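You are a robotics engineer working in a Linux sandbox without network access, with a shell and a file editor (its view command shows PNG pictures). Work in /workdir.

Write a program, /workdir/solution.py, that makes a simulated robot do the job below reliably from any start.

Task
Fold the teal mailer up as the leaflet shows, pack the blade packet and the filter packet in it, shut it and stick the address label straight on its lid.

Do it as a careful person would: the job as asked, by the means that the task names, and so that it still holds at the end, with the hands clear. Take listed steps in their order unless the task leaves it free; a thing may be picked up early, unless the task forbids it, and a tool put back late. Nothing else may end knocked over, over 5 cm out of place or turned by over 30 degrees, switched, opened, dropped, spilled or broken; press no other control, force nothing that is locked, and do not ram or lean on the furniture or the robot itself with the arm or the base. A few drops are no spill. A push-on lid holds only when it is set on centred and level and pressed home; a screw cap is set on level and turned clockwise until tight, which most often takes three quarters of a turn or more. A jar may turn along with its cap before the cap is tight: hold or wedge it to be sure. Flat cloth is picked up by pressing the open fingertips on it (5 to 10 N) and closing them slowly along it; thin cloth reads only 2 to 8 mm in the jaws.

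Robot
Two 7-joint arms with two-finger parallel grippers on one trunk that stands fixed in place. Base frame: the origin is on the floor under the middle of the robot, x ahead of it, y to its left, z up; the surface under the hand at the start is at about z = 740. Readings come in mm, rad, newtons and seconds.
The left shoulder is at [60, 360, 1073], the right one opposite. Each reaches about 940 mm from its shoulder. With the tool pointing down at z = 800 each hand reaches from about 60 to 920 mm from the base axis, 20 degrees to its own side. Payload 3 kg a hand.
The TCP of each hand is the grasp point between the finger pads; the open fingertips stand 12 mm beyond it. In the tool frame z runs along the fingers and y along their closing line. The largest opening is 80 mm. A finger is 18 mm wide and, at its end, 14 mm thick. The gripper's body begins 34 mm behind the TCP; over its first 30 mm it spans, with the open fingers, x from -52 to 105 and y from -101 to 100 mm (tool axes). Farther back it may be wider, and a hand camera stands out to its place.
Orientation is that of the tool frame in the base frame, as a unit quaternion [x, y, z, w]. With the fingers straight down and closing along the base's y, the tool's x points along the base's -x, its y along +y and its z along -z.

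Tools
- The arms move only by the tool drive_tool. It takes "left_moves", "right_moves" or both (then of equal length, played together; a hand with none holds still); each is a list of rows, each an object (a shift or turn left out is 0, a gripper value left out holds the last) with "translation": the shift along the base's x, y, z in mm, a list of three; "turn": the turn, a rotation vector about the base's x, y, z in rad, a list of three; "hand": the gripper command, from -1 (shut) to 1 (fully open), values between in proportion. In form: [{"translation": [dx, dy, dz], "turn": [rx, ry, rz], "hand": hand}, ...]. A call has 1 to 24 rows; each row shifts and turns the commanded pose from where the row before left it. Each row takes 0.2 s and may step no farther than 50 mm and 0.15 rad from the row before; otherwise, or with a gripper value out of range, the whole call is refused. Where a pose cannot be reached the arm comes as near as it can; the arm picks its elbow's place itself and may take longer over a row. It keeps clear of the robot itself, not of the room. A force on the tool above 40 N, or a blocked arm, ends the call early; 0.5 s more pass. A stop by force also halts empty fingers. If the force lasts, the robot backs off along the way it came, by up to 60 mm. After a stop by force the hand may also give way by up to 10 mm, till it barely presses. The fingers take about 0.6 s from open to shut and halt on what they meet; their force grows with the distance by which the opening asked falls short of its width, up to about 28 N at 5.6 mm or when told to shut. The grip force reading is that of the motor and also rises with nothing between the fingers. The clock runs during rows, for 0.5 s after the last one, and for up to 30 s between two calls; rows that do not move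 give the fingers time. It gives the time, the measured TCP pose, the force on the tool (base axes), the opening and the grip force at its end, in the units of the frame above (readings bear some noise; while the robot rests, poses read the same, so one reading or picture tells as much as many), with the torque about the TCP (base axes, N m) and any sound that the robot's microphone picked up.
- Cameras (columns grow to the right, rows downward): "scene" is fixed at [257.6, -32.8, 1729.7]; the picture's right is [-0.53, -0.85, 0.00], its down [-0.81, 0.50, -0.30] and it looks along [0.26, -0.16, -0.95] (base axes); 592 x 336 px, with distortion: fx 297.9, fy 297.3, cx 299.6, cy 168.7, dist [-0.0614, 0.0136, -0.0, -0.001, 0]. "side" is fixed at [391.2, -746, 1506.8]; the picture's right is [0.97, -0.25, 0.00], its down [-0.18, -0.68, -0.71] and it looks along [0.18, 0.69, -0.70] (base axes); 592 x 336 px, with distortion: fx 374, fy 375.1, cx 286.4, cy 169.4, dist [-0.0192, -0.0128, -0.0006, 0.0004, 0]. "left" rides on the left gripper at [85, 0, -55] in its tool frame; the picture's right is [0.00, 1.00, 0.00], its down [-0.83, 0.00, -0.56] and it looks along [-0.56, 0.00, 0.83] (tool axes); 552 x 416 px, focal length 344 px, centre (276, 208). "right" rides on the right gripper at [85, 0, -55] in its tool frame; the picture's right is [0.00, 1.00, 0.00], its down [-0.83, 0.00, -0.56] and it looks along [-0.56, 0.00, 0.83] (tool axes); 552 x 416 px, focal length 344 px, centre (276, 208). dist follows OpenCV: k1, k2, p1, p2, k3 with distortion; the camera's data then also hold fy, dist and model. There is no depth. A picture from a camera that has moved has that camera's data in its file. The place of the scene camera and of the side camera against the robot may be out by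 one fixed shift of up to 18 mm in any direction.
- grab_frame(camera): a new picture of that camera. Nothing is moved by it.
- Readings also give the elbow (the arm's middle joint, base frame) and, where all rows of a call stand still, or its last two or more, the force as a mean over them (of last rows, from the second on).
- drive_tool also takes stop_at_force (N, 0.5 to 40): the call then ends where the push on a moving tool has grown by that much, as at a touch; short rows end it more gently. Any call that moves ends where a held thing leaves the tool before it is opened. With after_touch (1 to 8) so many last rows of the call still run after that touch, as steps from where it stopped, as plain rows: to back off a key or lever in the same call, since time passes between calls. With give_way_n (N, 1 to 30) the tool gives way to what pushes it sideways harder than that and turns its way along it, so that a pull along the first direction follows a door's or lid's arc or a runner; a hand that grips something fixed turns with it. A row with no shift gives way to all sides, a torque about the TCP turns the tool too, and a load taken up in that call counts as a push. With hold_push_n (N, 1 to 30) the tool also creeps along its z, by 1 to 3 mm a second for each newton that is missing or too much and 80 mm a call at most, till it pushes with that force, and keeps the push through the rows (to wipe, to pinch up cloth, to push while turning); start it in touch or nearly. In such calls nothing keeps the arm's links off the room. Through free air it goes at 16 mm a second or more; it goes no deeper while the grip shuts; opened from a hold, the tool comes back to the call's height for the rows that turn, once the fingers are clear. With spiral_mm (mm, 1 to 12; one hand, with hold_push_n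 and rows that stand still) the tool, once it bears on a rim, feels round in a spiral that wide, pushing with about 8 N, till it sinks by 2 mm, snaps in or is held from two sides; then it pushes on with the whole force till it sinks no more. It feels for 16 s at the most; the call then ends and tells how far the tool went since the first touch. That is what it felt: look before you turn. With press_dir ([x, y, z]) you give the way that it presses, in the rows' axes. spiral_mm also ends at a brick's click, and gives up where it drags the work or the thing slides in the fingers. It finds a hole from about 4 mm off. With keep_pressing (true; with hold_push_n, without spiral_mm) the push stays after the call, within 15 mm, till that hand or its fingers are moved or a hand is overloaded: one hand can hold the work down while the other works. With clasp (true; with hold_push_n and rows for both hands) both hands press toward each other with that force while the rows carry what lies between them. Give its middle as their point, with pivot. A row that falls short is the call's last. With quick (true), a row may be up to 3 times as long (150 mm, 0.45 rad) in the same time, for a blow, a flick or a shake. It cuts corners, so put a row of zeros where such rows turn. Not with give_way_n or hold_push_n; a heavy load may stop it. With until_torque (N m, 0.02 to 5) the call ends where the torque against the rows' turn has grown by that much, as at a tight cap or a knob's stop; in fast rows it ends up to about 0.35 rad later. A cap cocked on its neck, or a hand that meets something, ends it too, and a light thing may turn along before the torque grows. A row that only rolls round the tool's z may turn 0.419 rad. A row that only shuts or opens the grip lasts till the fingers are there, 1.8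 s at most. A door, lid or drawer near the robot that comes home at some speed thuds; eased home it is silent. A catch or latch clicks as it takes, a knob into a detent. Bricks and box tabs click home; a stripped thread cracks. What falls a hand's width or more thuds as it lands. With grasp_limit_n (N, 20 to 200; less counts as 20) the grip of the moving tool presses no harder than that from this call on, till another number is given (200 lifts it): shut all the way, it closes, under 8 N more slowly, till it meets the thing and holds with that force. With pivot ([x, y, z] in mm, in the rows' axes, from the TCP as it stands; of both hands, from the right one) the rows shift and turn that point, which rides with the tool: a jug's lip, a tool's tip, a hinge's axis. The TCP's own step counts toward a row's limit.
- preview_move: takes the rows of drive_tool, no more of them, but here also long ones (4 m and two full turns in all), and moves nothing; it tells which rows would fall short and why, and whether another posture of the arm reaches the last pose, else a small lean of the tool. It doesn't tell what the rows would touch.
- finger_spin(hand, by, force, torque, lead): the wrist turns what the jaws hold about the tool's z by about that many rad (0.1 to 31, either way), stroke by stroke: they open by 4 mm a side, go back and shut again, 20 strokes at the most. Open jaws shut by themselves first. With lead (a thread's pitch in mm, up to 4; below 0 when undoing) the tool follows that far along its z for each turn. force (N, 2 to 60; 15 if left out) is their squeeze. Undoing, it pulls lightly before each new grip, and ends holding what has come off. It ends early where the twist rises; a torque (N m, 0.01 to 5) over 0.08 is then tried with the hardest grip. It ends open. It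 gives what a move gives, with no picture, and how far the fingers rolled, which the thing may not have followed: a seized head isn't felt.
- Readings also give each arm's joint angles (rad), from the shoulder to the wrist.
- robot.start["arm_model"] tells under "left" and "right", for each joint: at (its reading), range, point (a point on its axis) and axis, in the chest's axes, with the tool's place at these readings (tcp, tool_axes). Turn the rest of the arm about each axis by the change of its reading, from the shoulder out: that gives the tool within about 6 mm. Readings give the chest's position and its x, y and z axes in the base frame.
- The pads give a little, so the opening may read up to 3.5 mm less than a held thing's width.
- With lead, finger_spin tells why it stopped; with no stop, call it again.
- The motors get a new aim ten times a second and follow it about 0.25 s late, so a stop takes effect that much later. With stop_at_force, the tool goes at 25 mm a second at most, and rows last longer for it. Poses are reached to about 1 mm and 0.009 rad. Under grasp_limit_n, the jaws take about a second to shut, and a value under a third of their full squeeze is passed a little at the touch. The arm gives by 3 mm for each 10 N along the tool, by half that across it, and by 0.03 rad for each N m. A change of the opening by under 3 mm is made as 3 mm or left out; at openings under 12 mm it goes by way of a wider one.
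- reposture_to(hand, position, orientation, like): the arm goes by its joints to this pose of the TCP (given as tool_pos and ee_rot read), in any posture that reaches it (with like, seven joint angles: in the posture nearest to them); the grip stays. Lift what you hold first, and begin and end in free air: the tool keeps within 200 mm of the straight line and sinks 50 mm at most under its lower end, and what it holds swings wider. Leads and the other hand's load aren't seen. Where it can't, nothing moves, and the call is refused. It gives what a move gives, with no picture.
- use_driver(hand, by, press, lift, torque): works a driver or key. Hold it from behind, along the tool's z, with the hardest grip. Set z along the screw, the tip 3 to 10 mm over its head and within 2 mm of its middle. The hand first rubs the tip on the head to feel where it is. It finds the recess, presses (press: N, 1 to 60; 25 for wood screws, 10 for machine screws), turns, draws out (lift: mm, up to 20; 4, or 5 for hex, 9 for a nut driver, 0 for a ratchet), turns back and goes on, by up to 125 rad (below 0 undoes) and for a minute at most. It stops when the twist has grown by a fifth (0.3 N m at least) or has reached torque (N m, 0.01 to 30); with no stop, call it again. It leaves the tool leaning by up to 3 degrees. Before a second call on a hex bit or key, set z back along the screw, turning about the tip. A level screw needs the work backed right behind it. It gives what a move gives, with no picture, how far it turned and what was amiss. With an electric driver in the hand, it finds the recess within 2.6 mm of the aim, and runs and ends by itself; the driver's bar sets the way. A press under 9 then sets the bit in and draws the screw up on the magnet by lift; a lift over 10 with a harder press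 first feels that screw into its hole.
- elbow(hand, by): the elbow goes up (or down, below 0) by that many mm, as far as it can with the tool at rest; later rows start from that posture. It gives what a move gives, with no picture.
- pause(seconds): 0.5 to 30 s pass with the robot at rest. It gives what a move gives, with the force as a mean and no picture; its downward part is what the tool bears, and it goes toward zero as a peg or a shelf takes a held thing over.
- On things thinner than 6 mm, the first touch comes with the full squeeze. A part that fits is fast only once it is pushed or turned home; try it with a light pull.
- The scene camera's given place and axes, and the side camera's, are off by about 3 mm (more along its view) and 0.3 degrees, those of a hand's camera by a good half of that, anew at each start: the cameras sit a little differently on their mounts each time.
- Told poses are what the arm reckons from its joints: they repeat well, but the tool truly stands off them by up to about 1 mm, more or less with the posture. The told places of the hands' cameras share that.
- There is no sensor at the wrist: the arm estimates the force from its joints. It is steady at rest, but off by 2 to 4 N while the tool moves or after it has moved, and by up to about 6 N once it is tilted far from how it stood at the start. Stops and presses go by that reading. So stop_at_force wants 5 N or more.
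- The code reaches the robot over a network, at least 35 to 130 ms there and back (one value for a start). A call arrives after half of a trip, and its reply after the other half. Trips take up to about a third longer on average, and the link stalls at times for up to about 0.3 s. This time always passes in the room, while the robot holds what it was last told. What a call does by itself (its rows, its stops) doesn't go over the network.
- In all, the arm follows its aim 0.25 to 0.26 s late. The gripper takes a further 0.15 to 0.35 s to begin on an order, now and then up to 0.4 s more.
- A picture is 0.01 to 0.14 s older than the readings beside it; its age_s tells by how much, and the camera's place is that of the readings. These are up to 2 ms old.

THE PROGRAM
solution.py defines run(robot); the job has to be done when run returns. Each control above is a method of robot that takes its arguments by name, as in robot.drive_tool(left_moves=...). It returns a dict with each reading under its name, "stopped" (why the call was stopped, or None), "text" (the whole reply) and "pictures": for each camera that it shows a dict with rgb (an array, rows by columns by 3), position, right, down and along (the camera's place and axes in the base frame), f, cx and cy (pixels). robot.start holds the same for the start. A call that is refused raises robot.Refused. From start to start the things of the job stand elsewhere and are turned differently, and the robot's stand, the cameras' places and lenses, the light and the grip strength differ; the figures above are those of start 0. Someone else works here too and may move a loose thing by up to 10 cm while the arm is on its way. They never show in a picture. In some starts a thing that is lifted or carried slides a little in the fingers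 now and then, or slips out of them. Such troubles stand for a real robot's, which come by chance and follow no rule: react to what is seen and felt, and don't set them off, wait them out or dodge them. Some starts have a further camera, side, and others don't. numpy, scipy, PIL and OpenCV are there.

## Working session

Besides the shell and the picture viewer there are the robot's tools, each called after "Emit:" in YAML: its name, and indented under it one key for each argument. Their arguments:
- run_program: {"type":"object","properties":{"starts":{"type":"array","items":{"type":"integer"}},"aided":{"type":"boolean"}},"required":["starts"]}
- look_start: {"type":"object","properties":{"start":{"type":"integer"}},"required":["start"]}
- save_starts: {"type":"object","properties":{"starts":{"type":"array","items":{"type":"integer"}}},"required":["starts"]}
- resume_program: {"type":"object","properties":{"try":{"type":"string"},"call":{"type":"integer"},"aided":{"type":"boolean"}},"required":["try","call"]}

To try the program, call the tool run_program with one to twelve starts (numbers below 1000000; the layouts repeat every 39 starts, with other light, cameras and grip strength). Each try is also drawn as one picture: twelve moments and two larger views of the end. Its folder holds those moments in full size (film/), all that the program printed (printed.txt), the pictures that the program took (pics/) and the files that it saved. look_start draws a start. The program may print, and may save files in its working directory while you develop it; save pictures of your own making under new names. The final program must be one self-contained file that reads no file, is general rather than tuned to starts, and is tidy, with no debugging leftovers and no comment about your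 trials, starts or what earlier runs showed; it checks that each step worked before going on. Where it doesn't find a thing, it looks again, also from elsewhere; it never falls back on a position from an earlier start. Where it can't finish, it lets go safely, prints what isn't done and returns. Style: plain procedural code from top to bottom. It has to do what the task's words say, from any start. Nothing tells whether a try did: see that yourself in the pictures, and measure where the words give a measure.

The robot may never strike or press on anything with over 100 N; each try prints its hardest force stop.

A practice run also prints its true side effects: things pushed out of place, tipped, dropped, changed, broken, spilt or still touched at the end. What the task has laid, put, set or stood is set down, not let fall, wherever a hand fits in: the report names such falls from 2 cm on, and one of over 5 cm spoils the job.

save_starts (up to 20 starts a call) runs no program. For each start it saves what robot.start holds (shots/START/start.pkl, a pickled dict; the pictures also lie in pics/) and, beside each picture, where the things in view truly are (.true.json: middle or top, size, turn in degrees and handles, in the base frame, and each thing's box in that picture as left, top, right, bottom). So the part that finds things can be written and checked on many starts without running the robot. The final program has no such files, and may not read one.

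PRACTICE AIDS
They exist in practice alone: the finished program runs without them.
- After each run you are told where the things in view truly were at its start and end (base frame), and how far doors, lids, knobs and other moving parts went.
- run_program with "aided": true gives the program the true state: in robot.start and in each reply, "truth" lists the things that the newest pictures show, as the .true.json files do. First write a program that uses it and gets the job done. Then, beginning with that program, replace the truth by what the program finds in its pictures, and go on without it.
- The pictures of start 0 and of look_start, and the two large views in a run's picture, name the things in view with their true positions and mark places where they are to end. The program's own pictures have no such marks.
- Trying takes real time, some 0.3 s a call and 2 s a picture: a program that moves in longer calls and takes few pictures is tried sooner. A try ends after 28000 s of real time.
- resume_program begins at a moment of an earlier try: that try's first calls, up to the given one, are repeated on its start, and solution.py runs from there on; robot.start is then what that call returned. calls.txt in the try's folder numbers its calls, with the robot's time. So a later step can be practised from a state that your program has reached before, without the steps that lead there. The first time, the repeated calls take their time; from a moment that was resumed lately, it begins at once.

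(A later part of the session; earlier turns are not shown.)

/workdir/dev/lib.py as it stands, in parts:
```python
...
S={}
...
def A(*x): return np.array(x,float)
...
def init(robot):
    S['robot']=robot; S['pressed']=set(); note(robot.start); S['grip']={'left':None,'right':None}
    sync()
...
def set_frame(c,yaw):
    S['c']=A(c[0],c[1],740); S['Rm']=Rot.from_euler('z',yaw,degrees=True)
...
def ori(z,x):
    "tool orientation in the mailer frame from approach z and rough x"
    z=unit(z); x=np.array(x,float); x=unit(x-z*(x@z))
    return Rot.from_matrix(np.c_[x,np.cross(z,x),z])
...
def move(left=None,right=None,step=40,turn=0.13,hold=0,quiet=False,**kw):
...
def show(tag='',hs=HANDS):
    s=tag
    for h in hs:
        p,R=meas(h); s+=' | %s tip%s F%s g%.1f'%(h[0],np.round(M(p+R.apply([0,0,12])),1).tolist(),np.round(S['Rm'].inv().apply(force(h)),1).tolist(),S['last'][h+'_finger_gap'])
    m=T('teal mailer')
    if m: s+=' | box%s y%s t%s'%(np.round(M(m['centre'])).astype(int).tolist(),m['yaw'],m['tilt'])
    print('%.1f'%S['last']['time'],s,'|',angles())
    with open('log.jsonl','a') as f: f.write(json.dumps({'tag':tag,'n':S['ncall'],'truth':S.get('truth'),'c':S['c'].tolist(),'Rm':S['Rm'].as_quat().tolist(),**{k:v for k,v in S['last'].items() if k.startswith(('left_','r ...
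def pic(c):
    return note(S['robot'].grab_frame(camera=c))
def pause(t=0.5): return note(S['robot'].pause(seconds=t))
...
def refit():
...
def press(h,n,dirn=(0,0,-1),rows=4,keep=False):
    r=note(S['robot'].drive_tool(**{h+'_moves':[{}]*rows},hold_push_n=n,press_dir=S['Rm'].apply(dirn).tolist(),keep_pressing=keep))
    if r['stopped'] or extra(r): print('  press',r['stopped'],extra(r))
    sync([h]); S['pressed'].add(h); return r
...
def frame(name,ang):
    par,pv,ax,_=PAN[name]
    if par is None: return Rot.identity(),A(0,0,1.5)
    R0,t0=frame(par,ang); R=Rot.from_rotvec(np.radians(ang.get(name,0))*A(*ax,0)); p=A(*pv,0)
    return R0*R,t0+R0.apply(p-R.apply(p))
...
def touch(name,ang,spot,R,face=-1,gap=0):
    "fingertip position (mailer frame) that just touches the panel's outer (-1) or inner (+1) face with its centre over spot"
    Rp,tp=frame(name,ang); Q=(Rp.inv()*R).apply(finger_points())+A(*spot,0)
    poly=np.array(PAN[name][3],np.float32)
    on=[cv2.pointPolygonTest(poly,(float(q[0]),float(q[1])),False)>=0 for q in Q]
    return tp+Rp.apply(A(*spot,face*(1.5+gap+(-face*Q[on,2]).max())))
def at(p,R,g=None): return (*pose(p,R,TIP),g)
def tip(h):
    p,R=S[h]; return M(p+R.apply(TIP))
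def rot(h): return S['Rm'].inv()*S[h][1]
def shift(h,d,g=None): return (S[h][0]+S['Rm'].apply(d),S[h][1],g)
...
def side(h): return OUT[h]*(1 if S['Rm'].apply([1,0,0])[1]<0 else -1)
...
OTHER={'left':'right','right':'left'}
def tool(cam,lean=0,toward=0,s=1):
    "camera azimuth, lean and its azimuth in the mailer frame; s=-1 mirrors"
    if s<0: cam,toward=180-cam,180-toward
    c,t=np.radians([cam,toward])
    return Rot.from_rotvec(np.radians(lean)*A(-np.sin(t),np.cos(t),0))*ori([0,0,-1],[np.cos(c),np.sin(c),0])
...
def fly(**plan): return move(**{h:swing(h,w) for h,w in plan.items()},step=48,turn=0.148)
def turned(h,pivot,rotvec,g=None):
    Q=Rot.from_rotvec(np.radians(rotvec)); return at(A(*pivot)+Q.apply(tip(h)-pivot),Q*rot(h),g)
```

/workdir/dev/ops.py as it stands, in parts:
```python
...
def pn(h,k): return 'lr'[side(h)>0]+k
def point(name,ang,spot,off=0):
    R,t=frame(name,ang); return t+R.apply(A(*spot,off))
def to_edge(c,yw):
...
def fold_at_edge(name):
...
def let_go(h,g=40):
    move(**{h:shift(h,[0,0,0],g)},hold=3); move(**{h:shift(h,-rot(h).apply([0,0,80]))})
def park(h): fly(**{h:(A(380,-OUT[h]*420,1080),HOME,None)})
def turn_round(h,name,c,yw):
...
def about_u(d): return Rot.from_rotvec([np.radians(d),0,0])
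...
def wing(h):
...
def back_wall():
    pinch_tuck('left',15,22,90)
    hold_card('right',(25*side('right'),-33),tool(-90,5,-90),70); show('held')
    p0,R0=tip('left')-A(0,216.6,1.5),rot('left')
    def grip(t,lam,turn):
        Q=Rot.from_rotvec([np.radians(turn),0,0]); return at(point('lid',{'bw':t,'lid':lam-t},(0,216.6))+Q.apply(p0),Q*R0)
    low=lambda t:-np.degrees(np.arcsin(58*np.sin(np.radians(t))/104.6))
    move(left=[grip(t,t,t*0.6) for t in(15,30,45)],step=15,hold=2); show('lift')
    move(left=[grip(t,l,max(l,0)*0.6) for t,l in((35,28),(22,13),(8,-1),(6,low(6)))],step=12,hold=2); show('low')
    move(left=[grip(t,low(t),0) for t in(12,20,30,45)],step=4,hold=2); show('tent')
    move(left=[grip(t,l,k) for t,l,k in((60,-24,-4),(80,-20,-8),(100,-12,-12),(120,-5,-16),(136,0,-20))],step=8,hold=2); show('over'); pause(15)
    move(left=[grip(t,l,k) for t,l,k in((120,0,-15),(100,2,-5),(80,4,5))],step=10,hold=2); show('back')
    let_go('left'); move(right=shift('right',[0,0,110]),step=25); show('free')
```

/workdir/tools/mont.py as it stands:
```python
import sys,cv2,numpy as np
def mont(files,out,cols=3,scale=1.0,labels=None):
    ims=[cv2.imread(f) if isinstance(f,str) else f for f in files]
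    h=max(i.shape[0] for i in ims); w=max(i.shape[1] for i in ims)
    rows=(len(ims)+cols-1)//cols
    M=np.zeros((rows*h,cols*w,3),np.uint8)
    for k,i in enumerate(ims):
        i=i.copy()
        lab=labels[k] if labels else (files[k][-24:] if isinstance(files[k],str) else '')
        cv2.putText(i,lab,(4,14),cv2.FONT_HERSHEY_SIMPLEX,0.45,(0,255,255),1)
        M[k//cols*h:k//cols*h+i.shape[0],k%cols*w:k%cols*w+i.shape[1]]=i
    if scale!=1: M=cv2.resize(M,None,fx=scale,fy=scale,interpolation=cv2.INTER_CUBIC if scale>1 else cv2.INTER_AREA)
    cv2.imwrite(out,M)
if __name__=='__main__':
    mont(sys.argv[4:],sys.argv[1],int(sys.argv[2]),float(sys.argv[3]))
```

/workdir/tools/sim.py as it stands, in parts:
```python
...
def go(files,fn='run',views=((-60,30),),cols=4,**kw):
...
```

```bash
cd /workdir; cat >> dev/ops.py <<'E'
def pinch_front(h,u=55,lean=20,fw=87):
    s=side(h); R=about_u(90-fw)*tool(0,lean,0,s); p=point('fw',{'fw':fw},(s*u,-88))
    fly(**{h:at(p-R.apply([0,0,85]),R,44)}); move(**{h:at(p,R)},step=20)
    move(**{h:at(p,R,0)},hold=4); show('.pinched',[h])
def carry(h,c,yw,up=25):
    p,R=tip(h),rot(h); way=[at(p+A(0,0,up),R)]; set_frame(c,yw)
    move(**{h:way+[at(p+A(0,0,up),R)]},step=20,hold=1); move(**{h:at(p,R)},step=8,hold=2); show('carried',[h])
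def back_ear(h):
    s=side(h); n=pn(h,'be'); bw=84
    def grip(a,g=None):
        Rp,tp=frame(n,{'bw':bw,n:a}); R=ori(Rp.apply([0,-1,0]),Rp.apply([s,0,0]))
        return at(tp+Rp.apply([s*116,92,0]),R,g)
    p,R,_=grip(0); fly(**{h:(p+A(0,0,80),R,40)}); move(**{h:grip(0)},step=20); move(**{h:grip(0,0)},hold=4); show('.ear0',[h])
    move(**{h:[grip(a) for a in np.linspace(0,135,10)[1:]]},hold=2); show('ear',[h]); pause(4)
    move(**{h:[grip(a) for a in(120,105,90,80)]}); move(**{h:shift(h,[0,0,0],24)},hold=3); move(**{h:shift(h,[0,0,70])}); show('.ear up',[h])
def front_ear(h):
    s=side(h); n=pn(h,'fe'); R=tool(-90,10,0,s); st={'fw':87}
    P=[touch(n,{**st,n:a},(s*122,-87),R,gap=(6 if a==0 else 0)) for a in(0,15,30,45,60,75,90,105,120,135)]
    fly(**{h:at(P[0]+A(0,0,80),R,0)}); move(**{h:at(P[0],R)},step=25); show('.ear0',[h])
    move(**{h:[at(p,R) for p in P[1:]]},step=12,hold=2); show('ear',[h]); pause(3)
    move(**{h:[at(p,R) for p in P[-2:3:-1]]+[at(P[4]+A(s*4,0,70),R)]},step=20); show('.ear up',[h])
def flap(h,far=208):
    s=side(h); o=OTHER[h]; v=-8
    def corner(u,z,lean=0,g=0):
        k=np.radians(lean); return at(A(s*(u+(14+g/2)*np.cos(k)),v,z-(14+g/2)*np.sin(k)),tool(-90,lean,0,s),g)
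    def arc(r,a,lean): return corner(88+r*np.cos(np.radians(a)),r*np.sin(np.radians(a)),lean)
    fly(**{h:corner(225,110,45)})
    flat=(*S[o],None)
    move(**{o:turned(o,(-s*far,0,0),(0,-s*np.degrees(95/(far+208)),0)),h:corner(222,55,45)},step=12)
    move(**{h:arc(106,31,45)},step=12); show('tilt')
    move(**{o:flat},step=5); press(o,8,rows=4,keep=True); show('.down')
    move(**{h:[arc(104,a,45*(90-a)/60) for a in np.linspace(40,90,6)]},step=12); show('raised')
    way=[corner(72,98,0,10),corner(55,85,0,26),corner(42,68,0,42)]
    move(**{h:way},step=6); show('over')
    move(**{h:[corner(42,50,0,42),corner(48,36,0,34),corner(55,28,0,26)]},step=5); show('down')
    R=tool(-90,0,0,s)
    def on(u,z,g): return at(A(s*u,v,z),R,g)
    move(**{h:on(82,21,26)},step=3,hold=2); show('.a',[h])
    move(**{h:on(82,20,16)},hold=3); show('.b',[h])
    move(**{h:on(84.5,20,0)},hold=3); show('.c',[h])
    move(**{h:on(84,20,13)},hold=3); press(h,12); show('.d',[h])
    move(**{h:shift(h,[0,0,0],7)},hold=3); press(h,20); show('.e',[h])
    move(**{h:shift(h,[0,0,0],14)},hold=3); press(h,20); show('shut',[h])
    move(**{h:shift(h,[0,0,4],24)},hold=3); move(**{h:shift(h,[0,0,80])}); show('off')
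E
cat > /tmp/t.py <<'E'
import sys; sys.path.insert(0,'/workdir/tools')
from sim import *
def f(G,rb):
    globals().update({k:v for k,v in G.items() if k not in('PAN',)})
    init(rb); refit(); park('left'); pinch_front('right'); carry('right',(570,-60),90); press('right',10,keep=True); show('held')
    back_ear('left'); front_ear('left'); flap('left'); let_go('right'); refit()
    park('right'); pinch_front('left'); press('left',10,keep=True); back_ear('right'); front_ear('right'); flap('right',88)
go(['dev/lib.py','dev/ops.py'],fn=f,c=(703,-60),yaw=90,rest={'fw':80,'tf':105,'llw':93,'rlw':93,'bw':76,'lid':-80},views=((-70,30),),cols=5)
E
python /tmp/t.py | cut -c1-260
```

```text
8.5 .pinched | r tip[-55.0, -55.8, 35.5] F[0.0, 0.0, 0.2] g2.7 | box[0, 0, 2] y90.0 t0 | bw=73 fw=87 llw=93 lid=-82 rlw=93 tf=105
        Rf+/fw:28 Rf-/fw:28 
12.7 carried | r tip[-55.0, -55.8, 35.5] F[0.0, -0.3, 0.2] g2.7 | box[0, 0, 2] y90.0 t0 | bw=73 fw=87 llw=93 lid=-82 rlw=93 tf=105
        Rf+/fw:28 Rf-/fw:28 
14.2 held | l tip[480.0, 190.0, 328.0] F[-0.0, -0.0, -0.0] g80.0 | r tip[-55.0, -55.8, 35.0] F[-0.0, -0.4, 9.8] g2.7 | box[0, 0, 2] y90.0 t0 | bw=73 fw=87 llw=93 lid=-82 rlw=93 tf=105
        Rf+/fw:28 Rf-/fw:28 
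19.9 .ear0 | l tip[115.9, 58.2, 40.2] F[-0.6, 1.3, 5.2] g0.0 | box[0, 0, 2] y89.9 t0 | bw=83 fw=87 llw=93 lid=-87 rlw=93 tf=105
        Lblock/rlw:1 Lf+/rbe:17 Lf-/rbe:13 Rf+/fw:29 Rf-/fw:29 
26.7 ear | l tip[62.0, 35.4, 41.8] F[-6.5, -3.9, 1.1] g2.6 | box[0, 1, 2] y89.5 t0 | bw=83 fw=86 llw=93 lid=-92 rbe=134 rlw=71 tf=105
        Lblock/rlw:8 Lf+/rbe:49 Lf-/rbe:52 Rf+/fw:35 Rf-/fw:31 
32.2 .ear up | l tip[90.4, 27.6, 112.5] F[-0.0, -0.0, -0.0] g24.0 | box[-1, 0, 2] y89.9 t0 | bw=73 fw=87 llw=93 lid=-82 rbe=79 rlw=93 tf=105
        Lblock/rlw:2 Lf+/rbe:32 Lf-/rbe:32 Rf+/fw:31 Rf-/fw:26 
34.6 .ear0 | l tip[122.0, -73.2, 33.5] F[0.0, 0.0, 0.0] g0.0 | box[-1, 0, 2] y90.0 t0 | bw=73 fw=87 llw=93 lid=-82 rbe=79 rlw=93 tf=105
        Rf+/fw:30 Rf-/fw:27 
37.7 ear | l tip[71.5, -17.1, 36.5] F[1.8, 0.6, 0.1] g0.0 | box[-2, 1, 2] y90.4 t0 | bw=73 fw=87 llw=93 lid=-82 rbe=79 rfe=134 rlw=93 tf=105
        Lf+/rfe:4 Rf+/fw:31 Rf-/fw:27 
40.6 .ear up | l tip[123.1, -32.7, 105.7] F[-0.0, 0.0, -0.0] g0.0 | box[-1, 0, 2] y90.1 t0 | bw=73 fw=87 llw=93 lid=-82 rbe=79 rfe=76 rlw=93 tf=105
        Lf+/rfe:3 Rf+/fw:29 Rf-/fw:28 
44.9 tilt | l tip[189.4, -7.8, 44.8] F[3.8, 1.0, 0.5] g0.0 | r tip[-67.6, -56.0, 59.1] F[-3.5, -1.0, -0.5] g2.7 | box[-9, -1, 37] y90.0 t12 | bw=73 fw=81 llw=93 lid=-82 rbe=79 rfe=76 rlw=93 tf=105
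        Lf+mid/riw:5 Rf+/fw:29 Rf-/fw:29 
48.9 .down | l tip[188.9, -8.0, 44.5] F[0.9, -0.2, -0.9] g0.0 | r tip[-55.1, -55.8, 27.8] F[-0.5, 0.1, 7.9] g2.7 | box[-1, 0, 4] y90.2 t2 | bw=73 fw=87 llw=93 lid=-82 rbe=79 rfe=77 riw=5 rlw=93 row=24 rwt=6 tf=105
        Lf+mid/riw:3 Lf+/riw:1 Rf+/fw:28 Rf-/fw:29 
51.8 raised | l tip[102.3, -8.0, 104.0] F[1.4, -0.1, 0.0] g0.0 | r tip[-55.1, -55.8, 26.5] F[-0.2, 0.3, 7.9] g2.7 | box[-2, 0, 2] y90.1 t0 | bw=72 fw=87 llw=93 lid=-82 rbe=88 rfe=89 riw=4 rlw=93 row=86 rwt=5 tf=105
        Lf+mid/riw:4 Lf+/riw:2 Rf+/fw:29 Rf-/fw:28 
54.1 over | l tip[77.1, -8.0, 68.6] F[0.6, -0.1, 3.2] g41.9 | r tip[-55.2, -55.7, 26.0] F[-0.8, 0.4, 7.9] g2.7 | box[-2, 0, 2] y90.2 t0 | bw=74 fw=87 llw=93 lid=-82 rbe=94 rfe=90 riw=21 rlw=93 row=89 rwt=63 tf=105
        Lf+/riw:4 Rf+/fw:29 Rf-/fw:28 
56.4 down | l tip[81.3, -8.0, 28.9] F[-3.9, -0.1, 4.9] g26.4 | r tip[-54.9, -55.7, 25.6] F[1.0, 0.6, 7.9] g2.7 | box[-1, 0, 2] y90.1 t0 | bw=74 fw=87 llw=93 lid=-82 rbe=89 rfe=90 riw=102 rlw=93 row=88 rwt=59 tf=105
        Lf+/riw:7 Rf+/fw:29 Rf-/fw:28 
57.9 .a | l tip[81.3, -8.0, 21.5] F[-3.8, -0.1, 2.8] g26.4 | box[-1, 0, 2] y90.1 t0 | bw=75 fw=87 llw=93 lid=-82 rbe=89 rfe=90 riw=106 rlw=93 row=89 rwt=58 tf=105
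        Lf+/riw:5 Rf+/fw:29 Rf-/fw:27 
59.2 .b | l tip[81.1, -8.1, 20.2] F[-4.5, -0.5, 1.2] g16.5 | box[-1, 0, 2] y90.0 t0 | bw=76 fw=87 llw=93 lid=-82 rbe=89 rfe=90 riw=111 rlw=93 row=89 rwt=59 tf=105
        Lf+/riw:6 Lf-/row:6 Rf+/fw:29 Rf-/fw:28 
   click r
60.5 .c | l tip[84.1, -8.0, 20.1] F[-2.0, 0.1, 0.7] g9.1 | box[-1, -1, 2] y90.0 t0 | bw=80 fw=87 llw=93 lid=-82 rbe=90 rfe=90 riw=91 rlw=93 row=89 rwt=90 tf=105
        Lf+/riw:33 Lf-/row:55 Rf+/fw:28 Rf-/fw:31 
63.7 .d | l tip[83.9, -8.0, 14.9] F[-0.7, -0.0, 12.0] g13.0 | box[-1, -1, 1] y90.0 t0 | bw=83 fw=87 llw=93 lid=-82 rbe=90 rfe=90 riw=90 rlw=93 row=90 rwt=90 tf=105
        Lbody/rwt:16 Lf+/riw:29 Lf-/row:27 Rf+/fw:28 Rf-/fw:28 
66.4 .e | l tip[83.9, -8.0, 14.8] F[-0.8, -0.1, 20.0] g9.2 | box[-1, -1, 1] y90.0 t0 | bw=83 fw=87 llw=93 lid=-82 rbe=90 rfe=90 riw=90 rlw=93 row=90 rwt=90 tf=105
        Lbody/rwt:32 Lf+/riw:12 Lf-/row:11 Rf+/fw:28 Rf-/fw:28 
69.0 shut | l tip[83.8, -8.0, 14.8] F[-1.3, -0.1, 20.1] g14.0 | box[-1, -1, 1] y90.0 t0 | bw=83 fw=87 llw=93 lid=-82 rbe=90 rfe=90 riw=90 rlw=93 row=90 rwt=90 tf=105
        Lbody/rwt:28 Lf+/riw:1 Rf+/fw:28 Rf-/fw:28 
71.2 off | l tip[84.0, -8.0, 95.2] F[-0.0, -0.0, -0.0] g24.0 | r tip[-55.0, -55.7, 22.8] F[0.3, 0.4, 7.9] g2.7 | box[-1, -1, 2] y90.0 t0 | bw=83 fw=87 llw=93 lid=-82 rbe=90 rfe=90 riw=90 rlw=93 row=90 rwt=90 tf=105
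        Lbody/rwt:18 Rf+/fw:28 Rf-/fw:28 
83.0 .pinched | l tip[55.0, -55.8, 35.5] F[-0.0, -0.1, 0.2] g2.7 | box[0, 0, 2] y90.1 t0 | bw=83 fw=87 llw=93 lid=-82 rbe=90 rfe=90 riw=90 rlw=93 row=90 rwt=90 tf=105
        Lf+/fw:28 Lf-/fw:28 Rf+/fw:28 Rf-/fw:28 
90.2 .ear0 | r tip[-116.2, 58.1, 40.3] F[-1.5, 1.1, 5.6] g0.1 | box[0, 0, 2] y90.1 t0 | bw=84 fw=87 llw=93 lid=-93 rbe=89 rfe=90 riw=91 rlw=93 row=90 rwt=90 tf=105
        Lf+/fw:29 Lf-/fw:30 Rblock/llw:1 Rf+/lbe:57 Rf-/lbe:62 
97.0 ear | r tip[-62.2, 35.6, 42.0] F[5.0, -3.0, 2.4] g2.6 | box[0, 1, 2] y90.2 t0 | bw=83 fw=86 lbe=135 llw=71 lid=-92 rbe=90 rfe=90 riw=90 rlw=93 row=90 rwt=90 tf=105
        Lf+/fw:31 Lf-/fw:31 Rblock/llw:8 Rf+/lbe:37 Rf-/lbe:48 
102.5 .ear up | r tip[-90.4, 27.6, 112.5] F[0.0, -0.0, -0.0] g24.0 | box[0, 0, 2] y89.9 t0 | bw=83 fw=87 lbe=79 llw=93 lid=-82 rbe=90 rfe=90 riw=90 rlw=93 row=90 rwt=90 tf=105
        Lf+/fw:27 Lf-/fw:31 Rblock/llw:2 Rf+/lbe:32 Rf-/lbe:33 
104.9 .ear0 | r tip[-122.0, -73.2, 33.5] F[-0.0, -0.0, 0.0] g0.0 | box[0, 0, 2] y89.8 t0 | bw=83 fw=87 lbe=79 llw=93 lid=-82 rbe=90 rfe=90 riw=90 rlw=93 row=90 rwt=90 tf=105
        Lf+/fw:27 Lf-/fw:29 
108.0 ear | r tip[-71.5, -17.1, 36.5] F[-1.7, 0.6, 0.1] g0.0 | box[1, 1, 2] y89.5 t0 | bw=83 fw=87 lbe=79 lfe=135 llw=93 lid=-82 rbe=90 rfe=90 riw=90 rlw=93 row=90 rwt=90 tf=105
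        Lf+/fw:27 Lf-/fw:31 Rf-/lfe:5 
110.9 .ear up | r tip[-123.1, -32.7, 105.7] F[0.0, -0.0, -0.0] g0.0 | box[0, 0, 2] y89.9 t0 | bw=83 fw=87 lbe=79 lfe=77 llw=93 lid=-82 rbe=90 rfe=90 riw=90 rlw=93 row=90 rwt=90 tf=105
        Lf+/fw:28 Lf-/fw:29 Rf-/lfe:2 
  SHORT left [-0.8  0.  -7.2] 0.002 []
115.2 tilt | l tip[67.2, -55.8, 35.9] F[-2.6, 0.0, 6.9] g2.7 | r tip[-188.8, -8.0, 44.7] F[-0.0, -0.0, 0.0] g0.0 | box[6, -1, 29] y90.2 t18 | bw=83 fw=87 lbe=79 lfe=77 llw=93 lid=-82 rbe=90 rfe=90 riw=90 rlw=93 row=90 rwt=90 tf=105
        Lf+/fw:28 Lf-/fw:28 
  SHORT left [ 0.9 -0.1 -7.6] 0.004 []
117.8 .down | l tip[55.6, -55.8, 26.8] F[3.1, -0.3, 7.9] g2.7 | r tip[-189.0, -8.0, 44.6] F[-1.3, 0.1, -0.7] g0.0 | box[1, 0, 2] y89.8 t0 | bw=83 fw=87 lbe=79 lfe=78 liw=6 llw=93 low=26 lwt=6 lid=-82 rbe=90 rfe=90 riw=90 rlw=93 row=90 rwt=90 tf=105
        Lf+/fw:29 Lf-/fw:28 Rf-mid/liw:6 Rf-/liw:3 
120.7 raised | l tip[55.3, -55.7, 26.3] F[1.7, 0.3, 7.9] g2.7 | r tip[-102.3, -8.0, 104.0] F[-1.4, -0.1, -0.1] g0.0 | box[1, 0, 2] y89.8 t0 | bw=83 fw=87 lbe=89 lfe=89 liw=4 llw=93 low=87 lwt=5 lid=-82 rbe=90 rfe=90 riw=90 rlw=93 row=90 rwt=90 tf=105
        Lf+/fw:28 Lf-/fw:28 Rf-/liw:2 
123.0 over | l tip[55.2, -55.7, 25.9] F[1.2, 0.3, 7.9] g2.7 | r tip[-77.0, -8.0, 68.5] F[-0.1, -0.1, 2.9] g42.0 | box[1, 0, 2] y89.8 t0 | bw=83 fw=87 lbe=90 lfe=90 liw=9 llw=93 low=90 lwt=73 lid=-82 rbe=90 rfe=90 riw=90 rlw=93 row=90 rwt=90 tf=105
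        Lf+/fw:28 Lf-/fw:29 Rf-/liw:4 
125.3 down | l tip[54.8, -55.7, 25.4] F[-0.8, 0.5, 7.9] g2.7 | r tip[-81.4, -8.0, 28.6] F[3.0, -0.1, 3.3] g26.3 | box[0, 0, 2] y89.9 t0 | bw=83 fw=87 lbe=89 lfe=90 liw=65 llw=93 low=89 lwt=93 lid=-82 rbe=90 rfe=90 riw=90 rlw=93 row=90 rwt=90 tf=105
        Lf+/fw:28 Lf-/fw:29 Rf-/liw:6 
126.8 .a | r tip[-81.5, -8.0, 21.4] F[2.8, -0.1, 2.0] g26.3 | box[0, 0, 2] y89.9 t0 | bw=84 fw=87 lbe=90 lfe=90 liw=69 llw=93 low=89 lwt=93 lid=-82 rbe=90 rfe=90 riw=90 rlw=93 row=90 rwt=90 tf=105
        Lf+/fw:28 Lf-/fw:29 Rf-/liw:4 
128.1 .b | r tip[-81.9, -8.1, 20.4] F[0.3, -0.3, 2.1] g16.6 | box[0, 0, 2] y90.0 t0 | bw=83 fw=87 lbe=90 lfe=90 liw=78 llw=93 low=89 lwt=92 lid=-82 rbe=90 rfe=90 riw=90 rlw=93 row=90 rwt=90 tf=105
        Lf+/fw:28 Lf-/fw:28 Rf+/low:4 Rf-/liw:4 
   click l
129.4 .c | r tip[-84.4, -8.0, 20.3] F[0.5, 0.3, 1.5] g9.1 | box[1, 0, 2] y89.9 t0 | bw=83 fw=87 lbe=90 lfe=90 liw=90 llw=93 low=90 lwt=90 lid=-82 rbe=90 rfe=90 riw=90 rlw=93 row=90 rwt=90 tf=105
        Lf+/fw:28 Lf-/fw:28 Rf+/low:30 Rf-/liw:29 
132.6 .d | r tip[-84.0, -8.0, 14.9] F[0.3, 0.0, 12.0] g13.0 | box[1, 0, 1] y89.9 t0 | bw=83 fw=87 lbe=90 lfe=90 liw=90 llw=93 low=90 lwt=90 lid=-82 rbe=90 rfe=90 riw=90 rlw=93 row=90 rwt=90 tf=105
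        Lf+/fw:28 Lf-/fw:28 Rbody/lwt:13 Rf+/low:28 Rf-/liw:28 
135.3 .e | r tip[-84.4, -8.0, 14.8] F[-1.8, -0.1, 20.0] g9.2 | box[1, 0, 1] y89.9 t0 | bw=83 fw=87 lbe=90 lfe=90 liw=90 llw=93 low=90 lwt=90 lid=-82 rbe=90 rfe=90 riw=90 rlw=93 row=90 rwt=90 tf=105
        Lf+/fw:28 Lf-/fw:28 Rbody/lwt:20 Rf+/low:13 Rf-/liw:10 
137.9 shut | r tip[-84.1, -8.0, 14.8] F[-0.3, -0.0, 20.0] g14.0 | box[1, 0, 1] y89.9 t0 | bw=83 fw=87 lbe=90 lfe=90 liw=90 llw=93 low=90 lwt=90 lid=-82 rbe=90 rfe=90 riw=90 rlw=93 row=90 rwt=90 tf=105
        Lf+/fw:28 Lf-/fw:28 Rbody/lwt:19 
140.1 off | l tip[55.1, -55.7, 22.6] F[0.3, 0.2, 7.9] g2.7 | r tip[-84.0, -8.0, 95.2] F[-0.0, -0.0, -0.0] g24.0 | box[1, 0, 2] y89.9 t0 | bw=83 fw=87 lbe=90 lfe=90 liw=90 llw=93 low=90 lwt=90 lid=-82 rbe=90 rfe=90 riw=90 rlw=93 row=90 rwt=90 tf=105
        Lf+/fw:28 Lf-/fw:28 Rbody/lwt:16 
calls 80 time 140 cpu 27
```

View /workdir/out/sim.png

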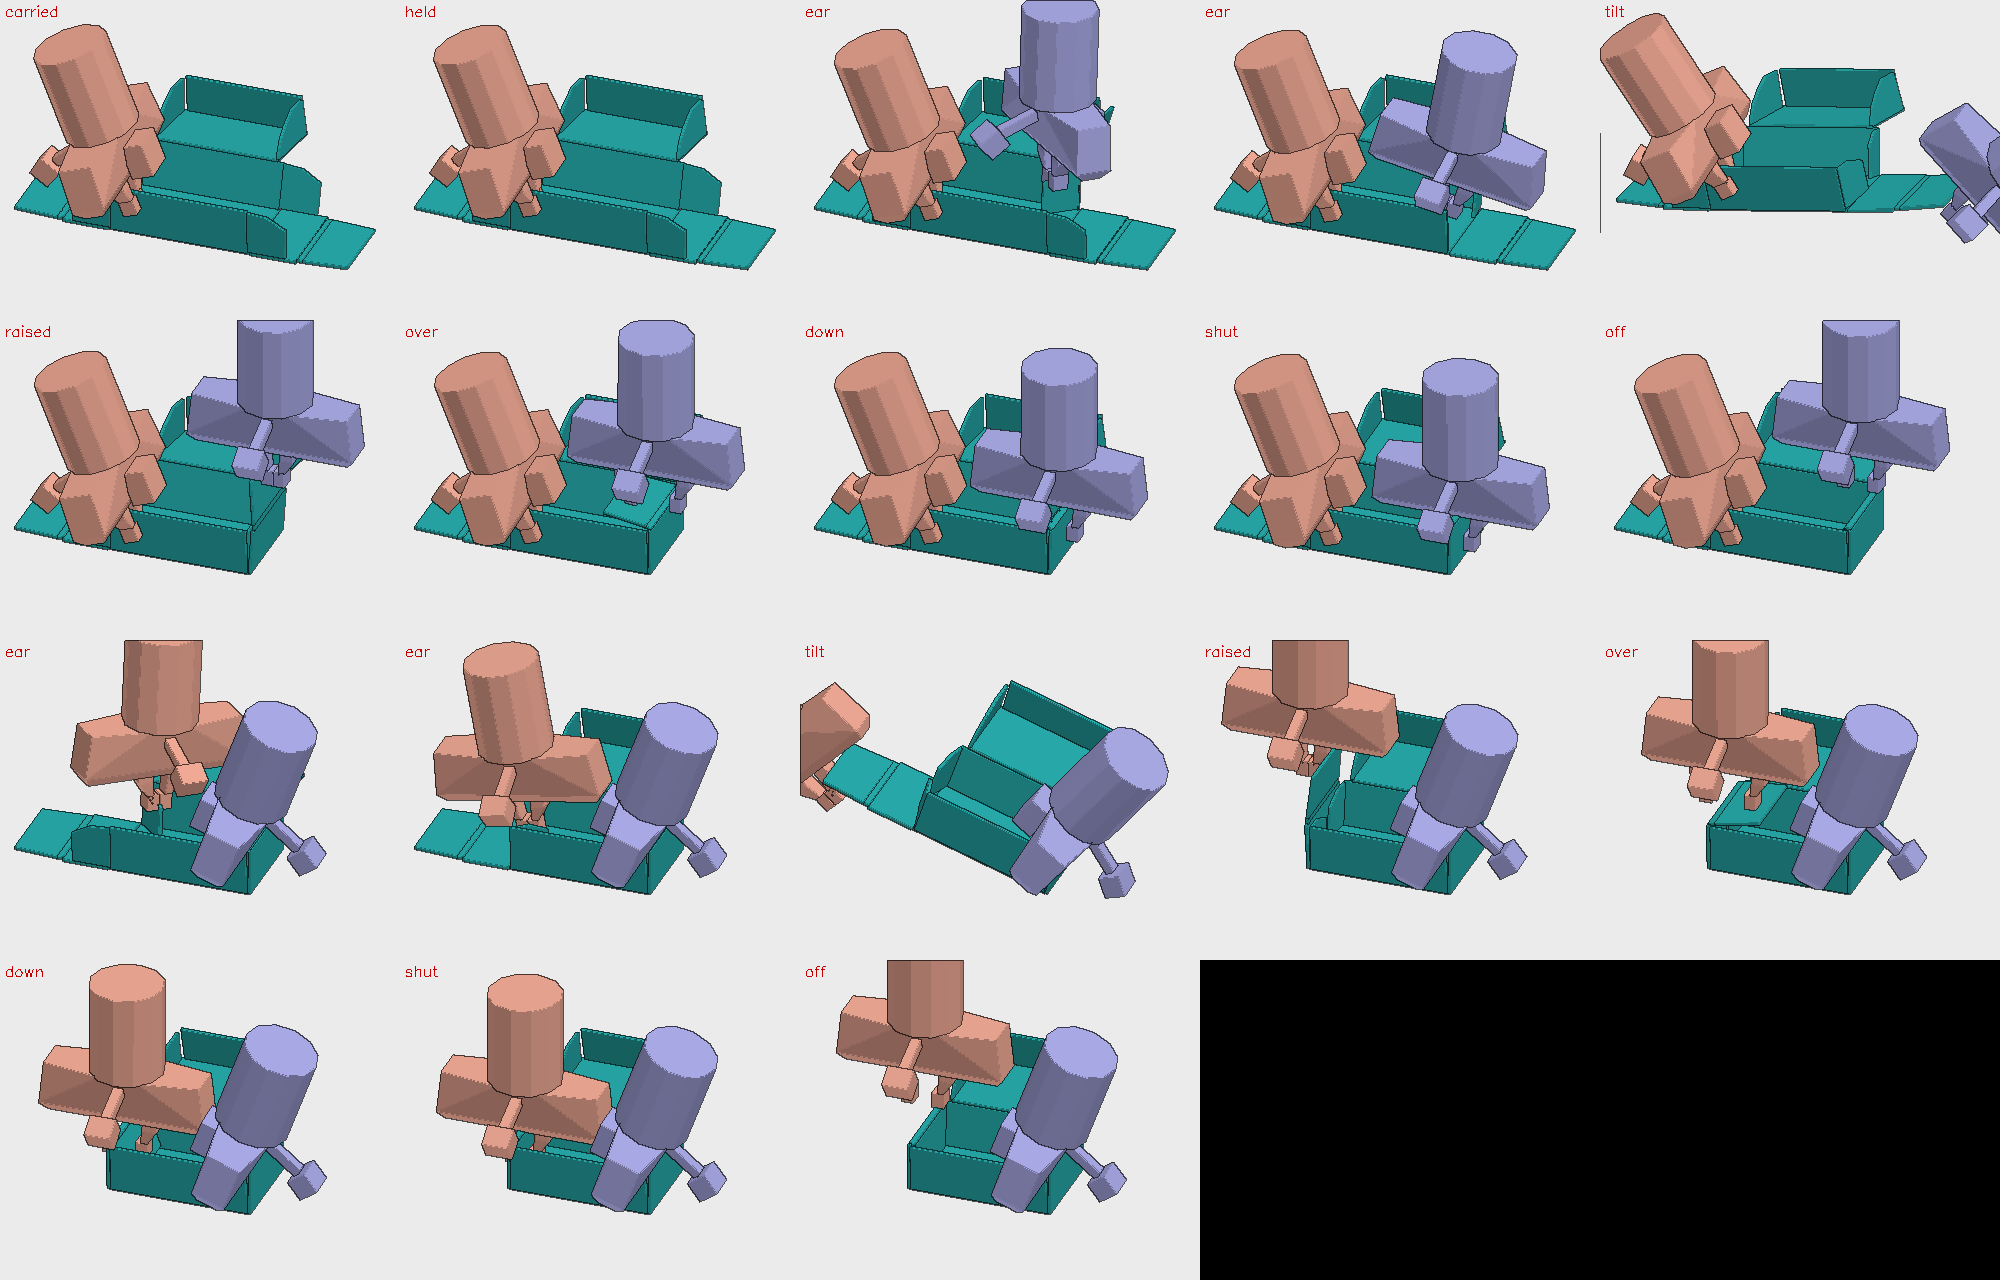

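```bash
cd /workdir; python - <<'E'
s=open('dev/ops.py').read()
s=s.replace("R=ori(Rp.apply([0,-1,0]),Rp.apply([s,0,0]))","R=ori(Rp.apply([-s*0.27,-1,0]),Rp.apply([s,0,0]))").replace("Rp.apply([s*116,92,0])","Rp.apply([s*114,91,0])")
s=s.replace("def pinch_front(h,u=55,lean=20,fw=87)","def pinch_front(h,u=56,lean=24,fw=87)")
s=s.replace("((60,-24,-4),(80,-20,-8),(100,-12,-12),(120,-5,-16),(136,0,-20))","((60,-24,-4),(80,-22,-8),(100,-16,-12),(120,-11,-16),(138,-8,-20))")
open('dev/ops.py','w').write(s)
E
cat > /tmp/t.py <<'E'
import sys; sys.path.insert(0,'/workdir/tools')
from sim import *
def f(G,rb):
    globals().update({k:v for k,v in G.items() if k not in('PAN',)})
    init(rb); refit(); back_wall(); refit(); park('left'); pinch_front('right'); carry('right',(570,-60),90); press('right',10,keep=True); show('held')
    back_ear('left')
go(['dev/lib.py','dev/ops.py'],fn=f,c=(703,-60),yaw=90,rest={'fw':80,'tf':105,'llw':93,'rlw':93},views=((-70,30),),cols=5)
E
python /tmp/t.py | cut -c1-260 | tail -22
cat > dev/d.py <<'E'
def run(robot):
    init(robot); refit(); edge=465
    to_edge((edge+85,-60),-90); refit()
    fold_at_edge('fw'); refit()
    turn_round('right','fw',(edge+238,-60),90); pic('scene'); refit()
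    fold_at_edge('tf'); pic('side'); refit()
    wing('left'); let_go('right'); pic('side'); refit(); wing('right'); let_go('left'); pic('side'); refit()
    back_wall(); pic('side'); refit()
    park('left'); pinch_front('right'); carry('right',(edge+100,-60),90); press('right',10,keep=True); show('held')
    back_ear('left'); front_ear('left'); flap('left'); let_go('right'); pic('side'); refit()
    park('right'); pinch_front('left'); carry('left',(edge+100,0),90); press('left',10,keep=True); back_ear('right'); front_ear('right'); flap('right',88); let_go('left'); pic('side')
E
tools/mk dev/d.py
```

```text
        Lf+/tf:28 Lf-/tf:31 Rf+/base:12 Rf-/base:12 !arms=(0.02, 'w6/w5')
25.3 tent | l tip[15.2, 192.9, 24.7] F[1.2, 8.4, -1.0] g2.7 | r tip[-25.1, -34.1, 4.5] F[-0.7, -5.5, 24.0] g70.0 | box[0, -1, 6] y89.9 t4 | bw=33 fw=80 llw=93 lid=-62 rlw=93 tf=116
        Lf+/tf:28 Lf-/tf:38 Rf+/base:13 Rf-/base:14 
28.6 over | l tip[15.3, 124.4, 47.4] F[1.4, 9.9, -1.7] g2.7 | r tip[-25.1, -34.3, 4.6] F[-0.6, -6.6, 24.0] g70.0 | box[0, -2, 6] y89.7 t5 | bw=122 fw=80 llw=93 lid=-144 rlw=93 tf=89
        Lf+/tf:24 Lf-/tf:33 Rf+/base:12 Rf-/base:13 
31.5 back | l tip[15.1, 166.3, 89.1] F[0.4, -0.5, -0.8] g2.7 | r tip[-25.1, -33.6, 3.6] F[-0.5, -2.9, 24.0] g70.0 | box[0, -2, 2] y89.8 t0 | bw=78 fw=80 llw=93 lid=-74 rlw=93 tf=91
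        Lf+/tf:28 Lf-/tf:33 Rf+/base:12 Rf-/base:13 
35.4 free | l tip[45.0, 159.9, 163.1] F[-0.0, 0.0, -0.0] g40.0 | r tip[-25.0, -33.0, 109.2] F[-0.0, -0.0, -0.0] g70.0 | box[0, -1, 2] y89.8 t0 | bw=71 fw=80 llw=93 lid=-90 rlw=93 tf=105
        Lf+/tf:28 Lf-/tf:28 Rf+/base:12 Rf-/base:12 
45.2 .pinched | r tip[-56.0, -55.8, 35.5] F[0.0, 0.0, 0.2] g2.7 | box[0, 0, 2] y89.8 t0 | bw=71 fw=87 llw=93 lid=-90 rlw=93 tf=105
        Rf+/fw:28 Rf-/fw:28 
49.4 carried | r tip[-56.0, -55.8, 35.5] F[0.0, -0.3, 0.2] g2.7 | box[0, 0, 2] y90.0 t0 | bw=71 fw=87 llw=93 lid=-90 rlw=93 tf=105
        Rf+/fw:28 Rf-/fw:29 
50.9 held | l tip[480.0, 190.0, 328.0] F[-0.0, -0.0, -0.0] g40.0 | r tip[-56.0, -55.8, 35.1] F[-0.0, -0.4, 9.8] g2.7 | box[0, 0, 2] y90.0 t0 | bw=71 fw=87 llw=93 lid=-90 rlw=93 tf=105
        Rf+/fw:28 Rf-/fw:28 
57.0 .ear0 | l tip[114.0, 58.0, 39.0] F[0.0, 0.9, 3.8] g0.0 | box[0, 0, 2] y90.0 t0 | bw=83 fw=87 llw=93 lid=-89 rlw=93 tf=105
        Lf+/rbe:20 Lf-/rbe:16 Rf+/fw:28 Rf-/fw:29 
63.8 ear | l tip[63.8, 36.8, 40.6] F[-4.2, -3.4, 1.0] g1.7 | box[1, 1, 2] y90.0 t0 | bw=83 fw=87 llw=93 lid=-89 rbe=135 rlw=93 tf=105
        Lf+/rbe:42 Lf-/rbe:48 Rf+/fw:35 Rf-/fw:31 !arms=(-15.08, 'w6/w5')
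69.3 .ear up | l tip[90.0, 29.5, 111.3] F[-0.0, -0.0, -0.0] g24.0 | box[1, 1, 2] y90.5 t0 | bw=71 fw=87 llw=93 lid=-90 rbe=80 rlw=93 tf=105
        Lf+/rbe:51 Lf-/rbe:38 Rf+/fw:34 Rf-/fw:30 !arms=(-9.68, 'w6/w5')
calls 32 time 69 cpu 10
```

```bash
cd /workdir; sed -i 's/((60,-24,-4),(80,-22,-8),(100,-16,-12),(120,-11,-16),(138,-8,-20))/((60,-24,-4),(80,-20,-8),(100,-12,-12),(120,-4,-16),(138,1,-20))/' dev/ops.py; tools/mk dev/d.py
```

```text
(no output)
```

Emit:
run_program:
  starts: [31]
  aided: true

```text
start 31: the program ran to its end; ended at 360 s after 126 calls; force stops 3, the hardest at 45 N; side effects: spares box front is still touched; spares box right front ear is still touched; picture: runs/027_start31/film.png
truly, at the start (base frame, mm): teal mailer middle [595.0, -122.0, 741.0], turned -90.0 degrees; blade packet middle [574.0, 214.0, 748.0], turned 47.0 degrees; teal mailer inside top [599.0, -122.0, 743.0], turned -90.0 degrees; filter packet middle [721.0, 181.0, 748.0], turned -72.0 degrees; address label middle [614.0, -404.0, 815.0], turned -94.0 degrees; teal mailer right front ear middle [514.0, -231.0, 741.0], turned to -0.0 degrees (shut 90.0, open 0.0); teal mailer right outer wall middle [595.0, -240.0, 741.0], turned to -0.0 degrees (shut 90.0, open 0.0); teal mailer right wall top middle [596.0, -272.0, 741.0], turned to 0.0 degrees (shut 90.0, open 0.0); teal mailer right inner wall middle [596.0, -304.0, 741.0], turned to 0.0 degrees (shut 90.0, open 0.0); teal mailer left inner wall middle [594.0, 59.0, 741.0], turned to 0.0 degrees (shut 90.0, open 0.0); teal mailer front wall middle [512.0, -123.0, 741.0], turned to 0.0 degrees (shut 90.0, open 0.0); teal mailer left wall top middle [594.0, 28.0, 741.0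], turned to 0.0 degrees (shut 90.0, open 0.0); label feeder middle [659.0, -407.0, 777.0], turned -94.0 degrees; teal mailer left front ear middle [512.0, -14.0, 741.0], turned to -0.0 degrees (shut 90.0, open 0.0); teal mailer right back ear middle [677.0, -230.0, 741.0], turned to 0.0 degrees (shut 90.0, open 0.0); teal mailer left outer wall middle [594.0, -5.0, 741.0], turned to -0.0 degrees (shut 90.0, open 0.0)
truly, at the end (base frame, mm): teal mailer middle [572.0, -61.0, 742.0], turned 89.0 degrees; blade packet middle [576.0, 200.0, 748.0], turned 47.0 degrees; teal mailer inside top [568.0, -61.0, 743.0], turned 89.0 degrees; filter packet middle [720.0, 187.0, 748.0], turned -75.0 degrees; address label middle [614.0, -404.0, 815.0], turned -94.0 degrees; teal mailer right front ear middle [605.0, 31.0, 769.0], turned to 70.1 degrees (shut 90.0, open 0.0); teal mailer left front ear middle [623.0, -171.0, 769.0], turned to 0.1 degrees (shut 90.0, open 0.0); teal mailer right outer wall middle [574.0, 56.0, 743.0], turned to 2.8 degrees (shut 90.0, open 0.0); teal mailer front wall middle [626.0, -62.0, 770.0], turned to 90.1 degrees (shut 90.0, open 0.0); teal mailer right wall top middle [575.0, 88.0, 746.0], turned to 21.2 degrees (shut 90.0, open 0.0); teal mailer left outer wall middle [569.0, -179.0, 742.0], turned to 0.9 degrees (shut 90.0, open 0.0); teal mailer right inner wall middle [576.0, 117.0, 758.0], turned to -0.6 degrees (shut 90.0, open 0.0); teal mailer right back ear middle [493.0, 49.0, 742.0], turned to 0.1 degrees (shut 90.0, open 0.0); teal mailer left wall top middle [568.0, -211.0, 743.0], turned to 1.3 degrees (shut 90.0, open 0.0); teal mailer back wall middle [489.0, -59.0, 742.0], turned to -0.0 degrees (shut 90.0, open 0.0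); teal mailer left inner wall middle [568.0, -243.0, 744.0], turned to 1.3 degrees (shut 90.0, open 0.0)
truly, parts that move: teal mailer right front ear turns from 90 (shut) to 0 (open) degrees: -0 at the start, -0.5 to 114.9 on the way, 70.1 at the end; teal mailer right outer wall turns from 90 (shut) to 0 (open) degrees: -0 at the start, -0 to 17.3 on the way, 2.8 at the end; teal mailer right wall top turns from 90 (shut) to 0 (open) degrees: 0 at the start, 0 to 21.2 on the way, 21.2 at the end; teal mailer right inner wall turns from 90 (shut) to 0 (open) degrees: 0 at the start, -0.6 to 10.3 on the way, -0.6 at the end; teal mailer left inner wall turns from 90 (shut) to 0 (open) degrees: 0 at the start, 0 to 3.3 on the way, 1.3 at the end; teal mailer front wall turns from 90 (shut) to 0 (open) degrees: 0 at the start, 0 to 132.7 on the way, 90.1 at the end; teal mailer left wall top turns from 90 (shut) to 0 (open) degrees: 0 at the start, 0 to 3.9 on the way, 1.3 at the end; teal mailer left front ear turns from 90 (shut) to 0 (open) degrees: -0 at the start, -0.2 to 0.1 on the way, 0.1 at the end
, 8.5] g2.9 | box[0, -1, 2] y90.0 t0 | fw=86
  STOP stopped in row 14 (left hand): the force on the tool passed its limit 
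314.0 .ear0 | l tip[114.1, 56.8, 37.2] F[-0.4, 0.2, -0.1] g0.0 | box[-5, -6, 2] y90.0 t0 | fw=88 rlw=93
  SHORT left [ 9.5 -7.4 -0.2] 0.356 ['left hand out of reach, approached as far as the arm can: row 1 (row 1: the arm would meet the other arm; short by 3.0 mm and 0.087 rad)']
320.2 ear | l tip[73.1, 30.9, 40.2] F[1.4, -0.3, 0.2] g0.0 | box[-5, -6, 2] y90.0 t0 | fw=88 rlw=93
  SHORT left [ 8.9 -7.3 -0.8] 0.356 []
  SHORT left [ 9.  -7.3 -0.7] 0.354 []
  SHORT left [ 9.2 -6.5 -0.7] 0.356 []
330.5 .ear up | l tip[98.1, 22.6, 110.6] F[-0.2, -2.1, -0.5] g24.0 | box[-5, -6, 2] y90.0 t0 | fw=88
  SHORT left [ 9.2 -7.6 -0.7] 0.348 []
  SHORT left [ 9.  -7.4 -0.3] 0.351 []
333.1 .ear0 | l tip[129.9, -80.8, 33.5] F[1.3, -0.1, 0.4] g0.0 | box[-5, -6, 2] y90.0 t0 | fw=88
  SHORT left [ 9.8 -7.4 -0.6] 0.351 []
336.5 ear | l tip[79.9, -24.8, 36.1] F[4.7, 0.0, 0.9] g0.0 | box[-5, -5, 2] y90.0 t0 | fw=87 rfe=115
  SHORT left [ 9.7 -7.7 -0.2] 0.351 []
342.5 .ear up | l tip[131.7, -40.6, 105.7] F[0.3, -0.2, -0.1] g0.0 | box[-5, -6, 2] y90.0 t0 | fw=88 rfe=65
  SHORT left [ 8.5 -7.3 -0.9] 0.347 []
  SHORT left [ 9.  -7.5 -1. ] 0.349 []
  SHORT left [ 9.  -7.7 -0.5] 0.349 []
347.1 tilt | l tip[196.9, -15.8, 45.1] F[1.6, -1.2, 0.3] g0.0 | r tip[-73.3, -61.9, 71.4] F[1.5, -0.1, -2.4] g2.9 | box[-9, -7, 42] y90.0 t15 | fw=81 liw=3 lwt=4 rfe=65
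350.7 .down | l tip[196.8, -15.5, 44.7] F[1.1, -0.4, -2.4] g0.0 | r tip[-56.2, -58.5, 38.8] F[1.8, -1.5, 8.8] g2.9 | box[1, -1, 3] y90.0 t1 | fw=85 rfe=66 riw=10 row=17 rwt=12
  SHORT left [ 8.7 -7.3 -0.5] 0.355 []
353.9 raised | l tip[109.5, -15.5, 103.6] F[1.7, -1.9, 0.8] g0.0 | r tip[-56.2, -58.0, 38.2] F[0.4, 1.8, 7.9] g2.9 | box[1, -2, 2] y89.0 t0 | fw=86 rfe=65 row=3 rwt=21
  SHORT left [ 8.3 -7.2 -0.4] 0.355 []
356.3 over | l tip[84.1, -15.3, 67.7] F[1.7, 0.1, 1.3] g42.0 | r tip[-56.1, -58.0, 38.2] F[0.5, 1.9, 8.2] g2.9 | box[1, -2, 2] y89.0 t0 | fw=86 rfe=65 row=3 rwt=21
  SHORT left [ 5.6 -5.  13.3] 0.351 []
358.7 down | l tip[86.5, -13.2, 41.3] F[2.4, 10.7, 31.8] g25.9 | r tip[-57.3, -57.5, 38.2] F[0.9, 1.7, 7.4] g3.6 | box[0, -7, 2] y89.0 t0 | fw=92 rfe=70 rwt=21
  STOP stopped in row 3 (left hand): the force on the tool passed its limit a
359.9 abort | l tip[85.8, -14.5, 43.4] F[1.7, 2.3, 8.0] g25.7 | r tip[-58.6, -59.1, 38.3] F[3.5, -2.7, 0.6] g2.9 | box[-1, -7, 2] y89.0 t0 | fw=90 rfe=70 row=3 rwt=21
```

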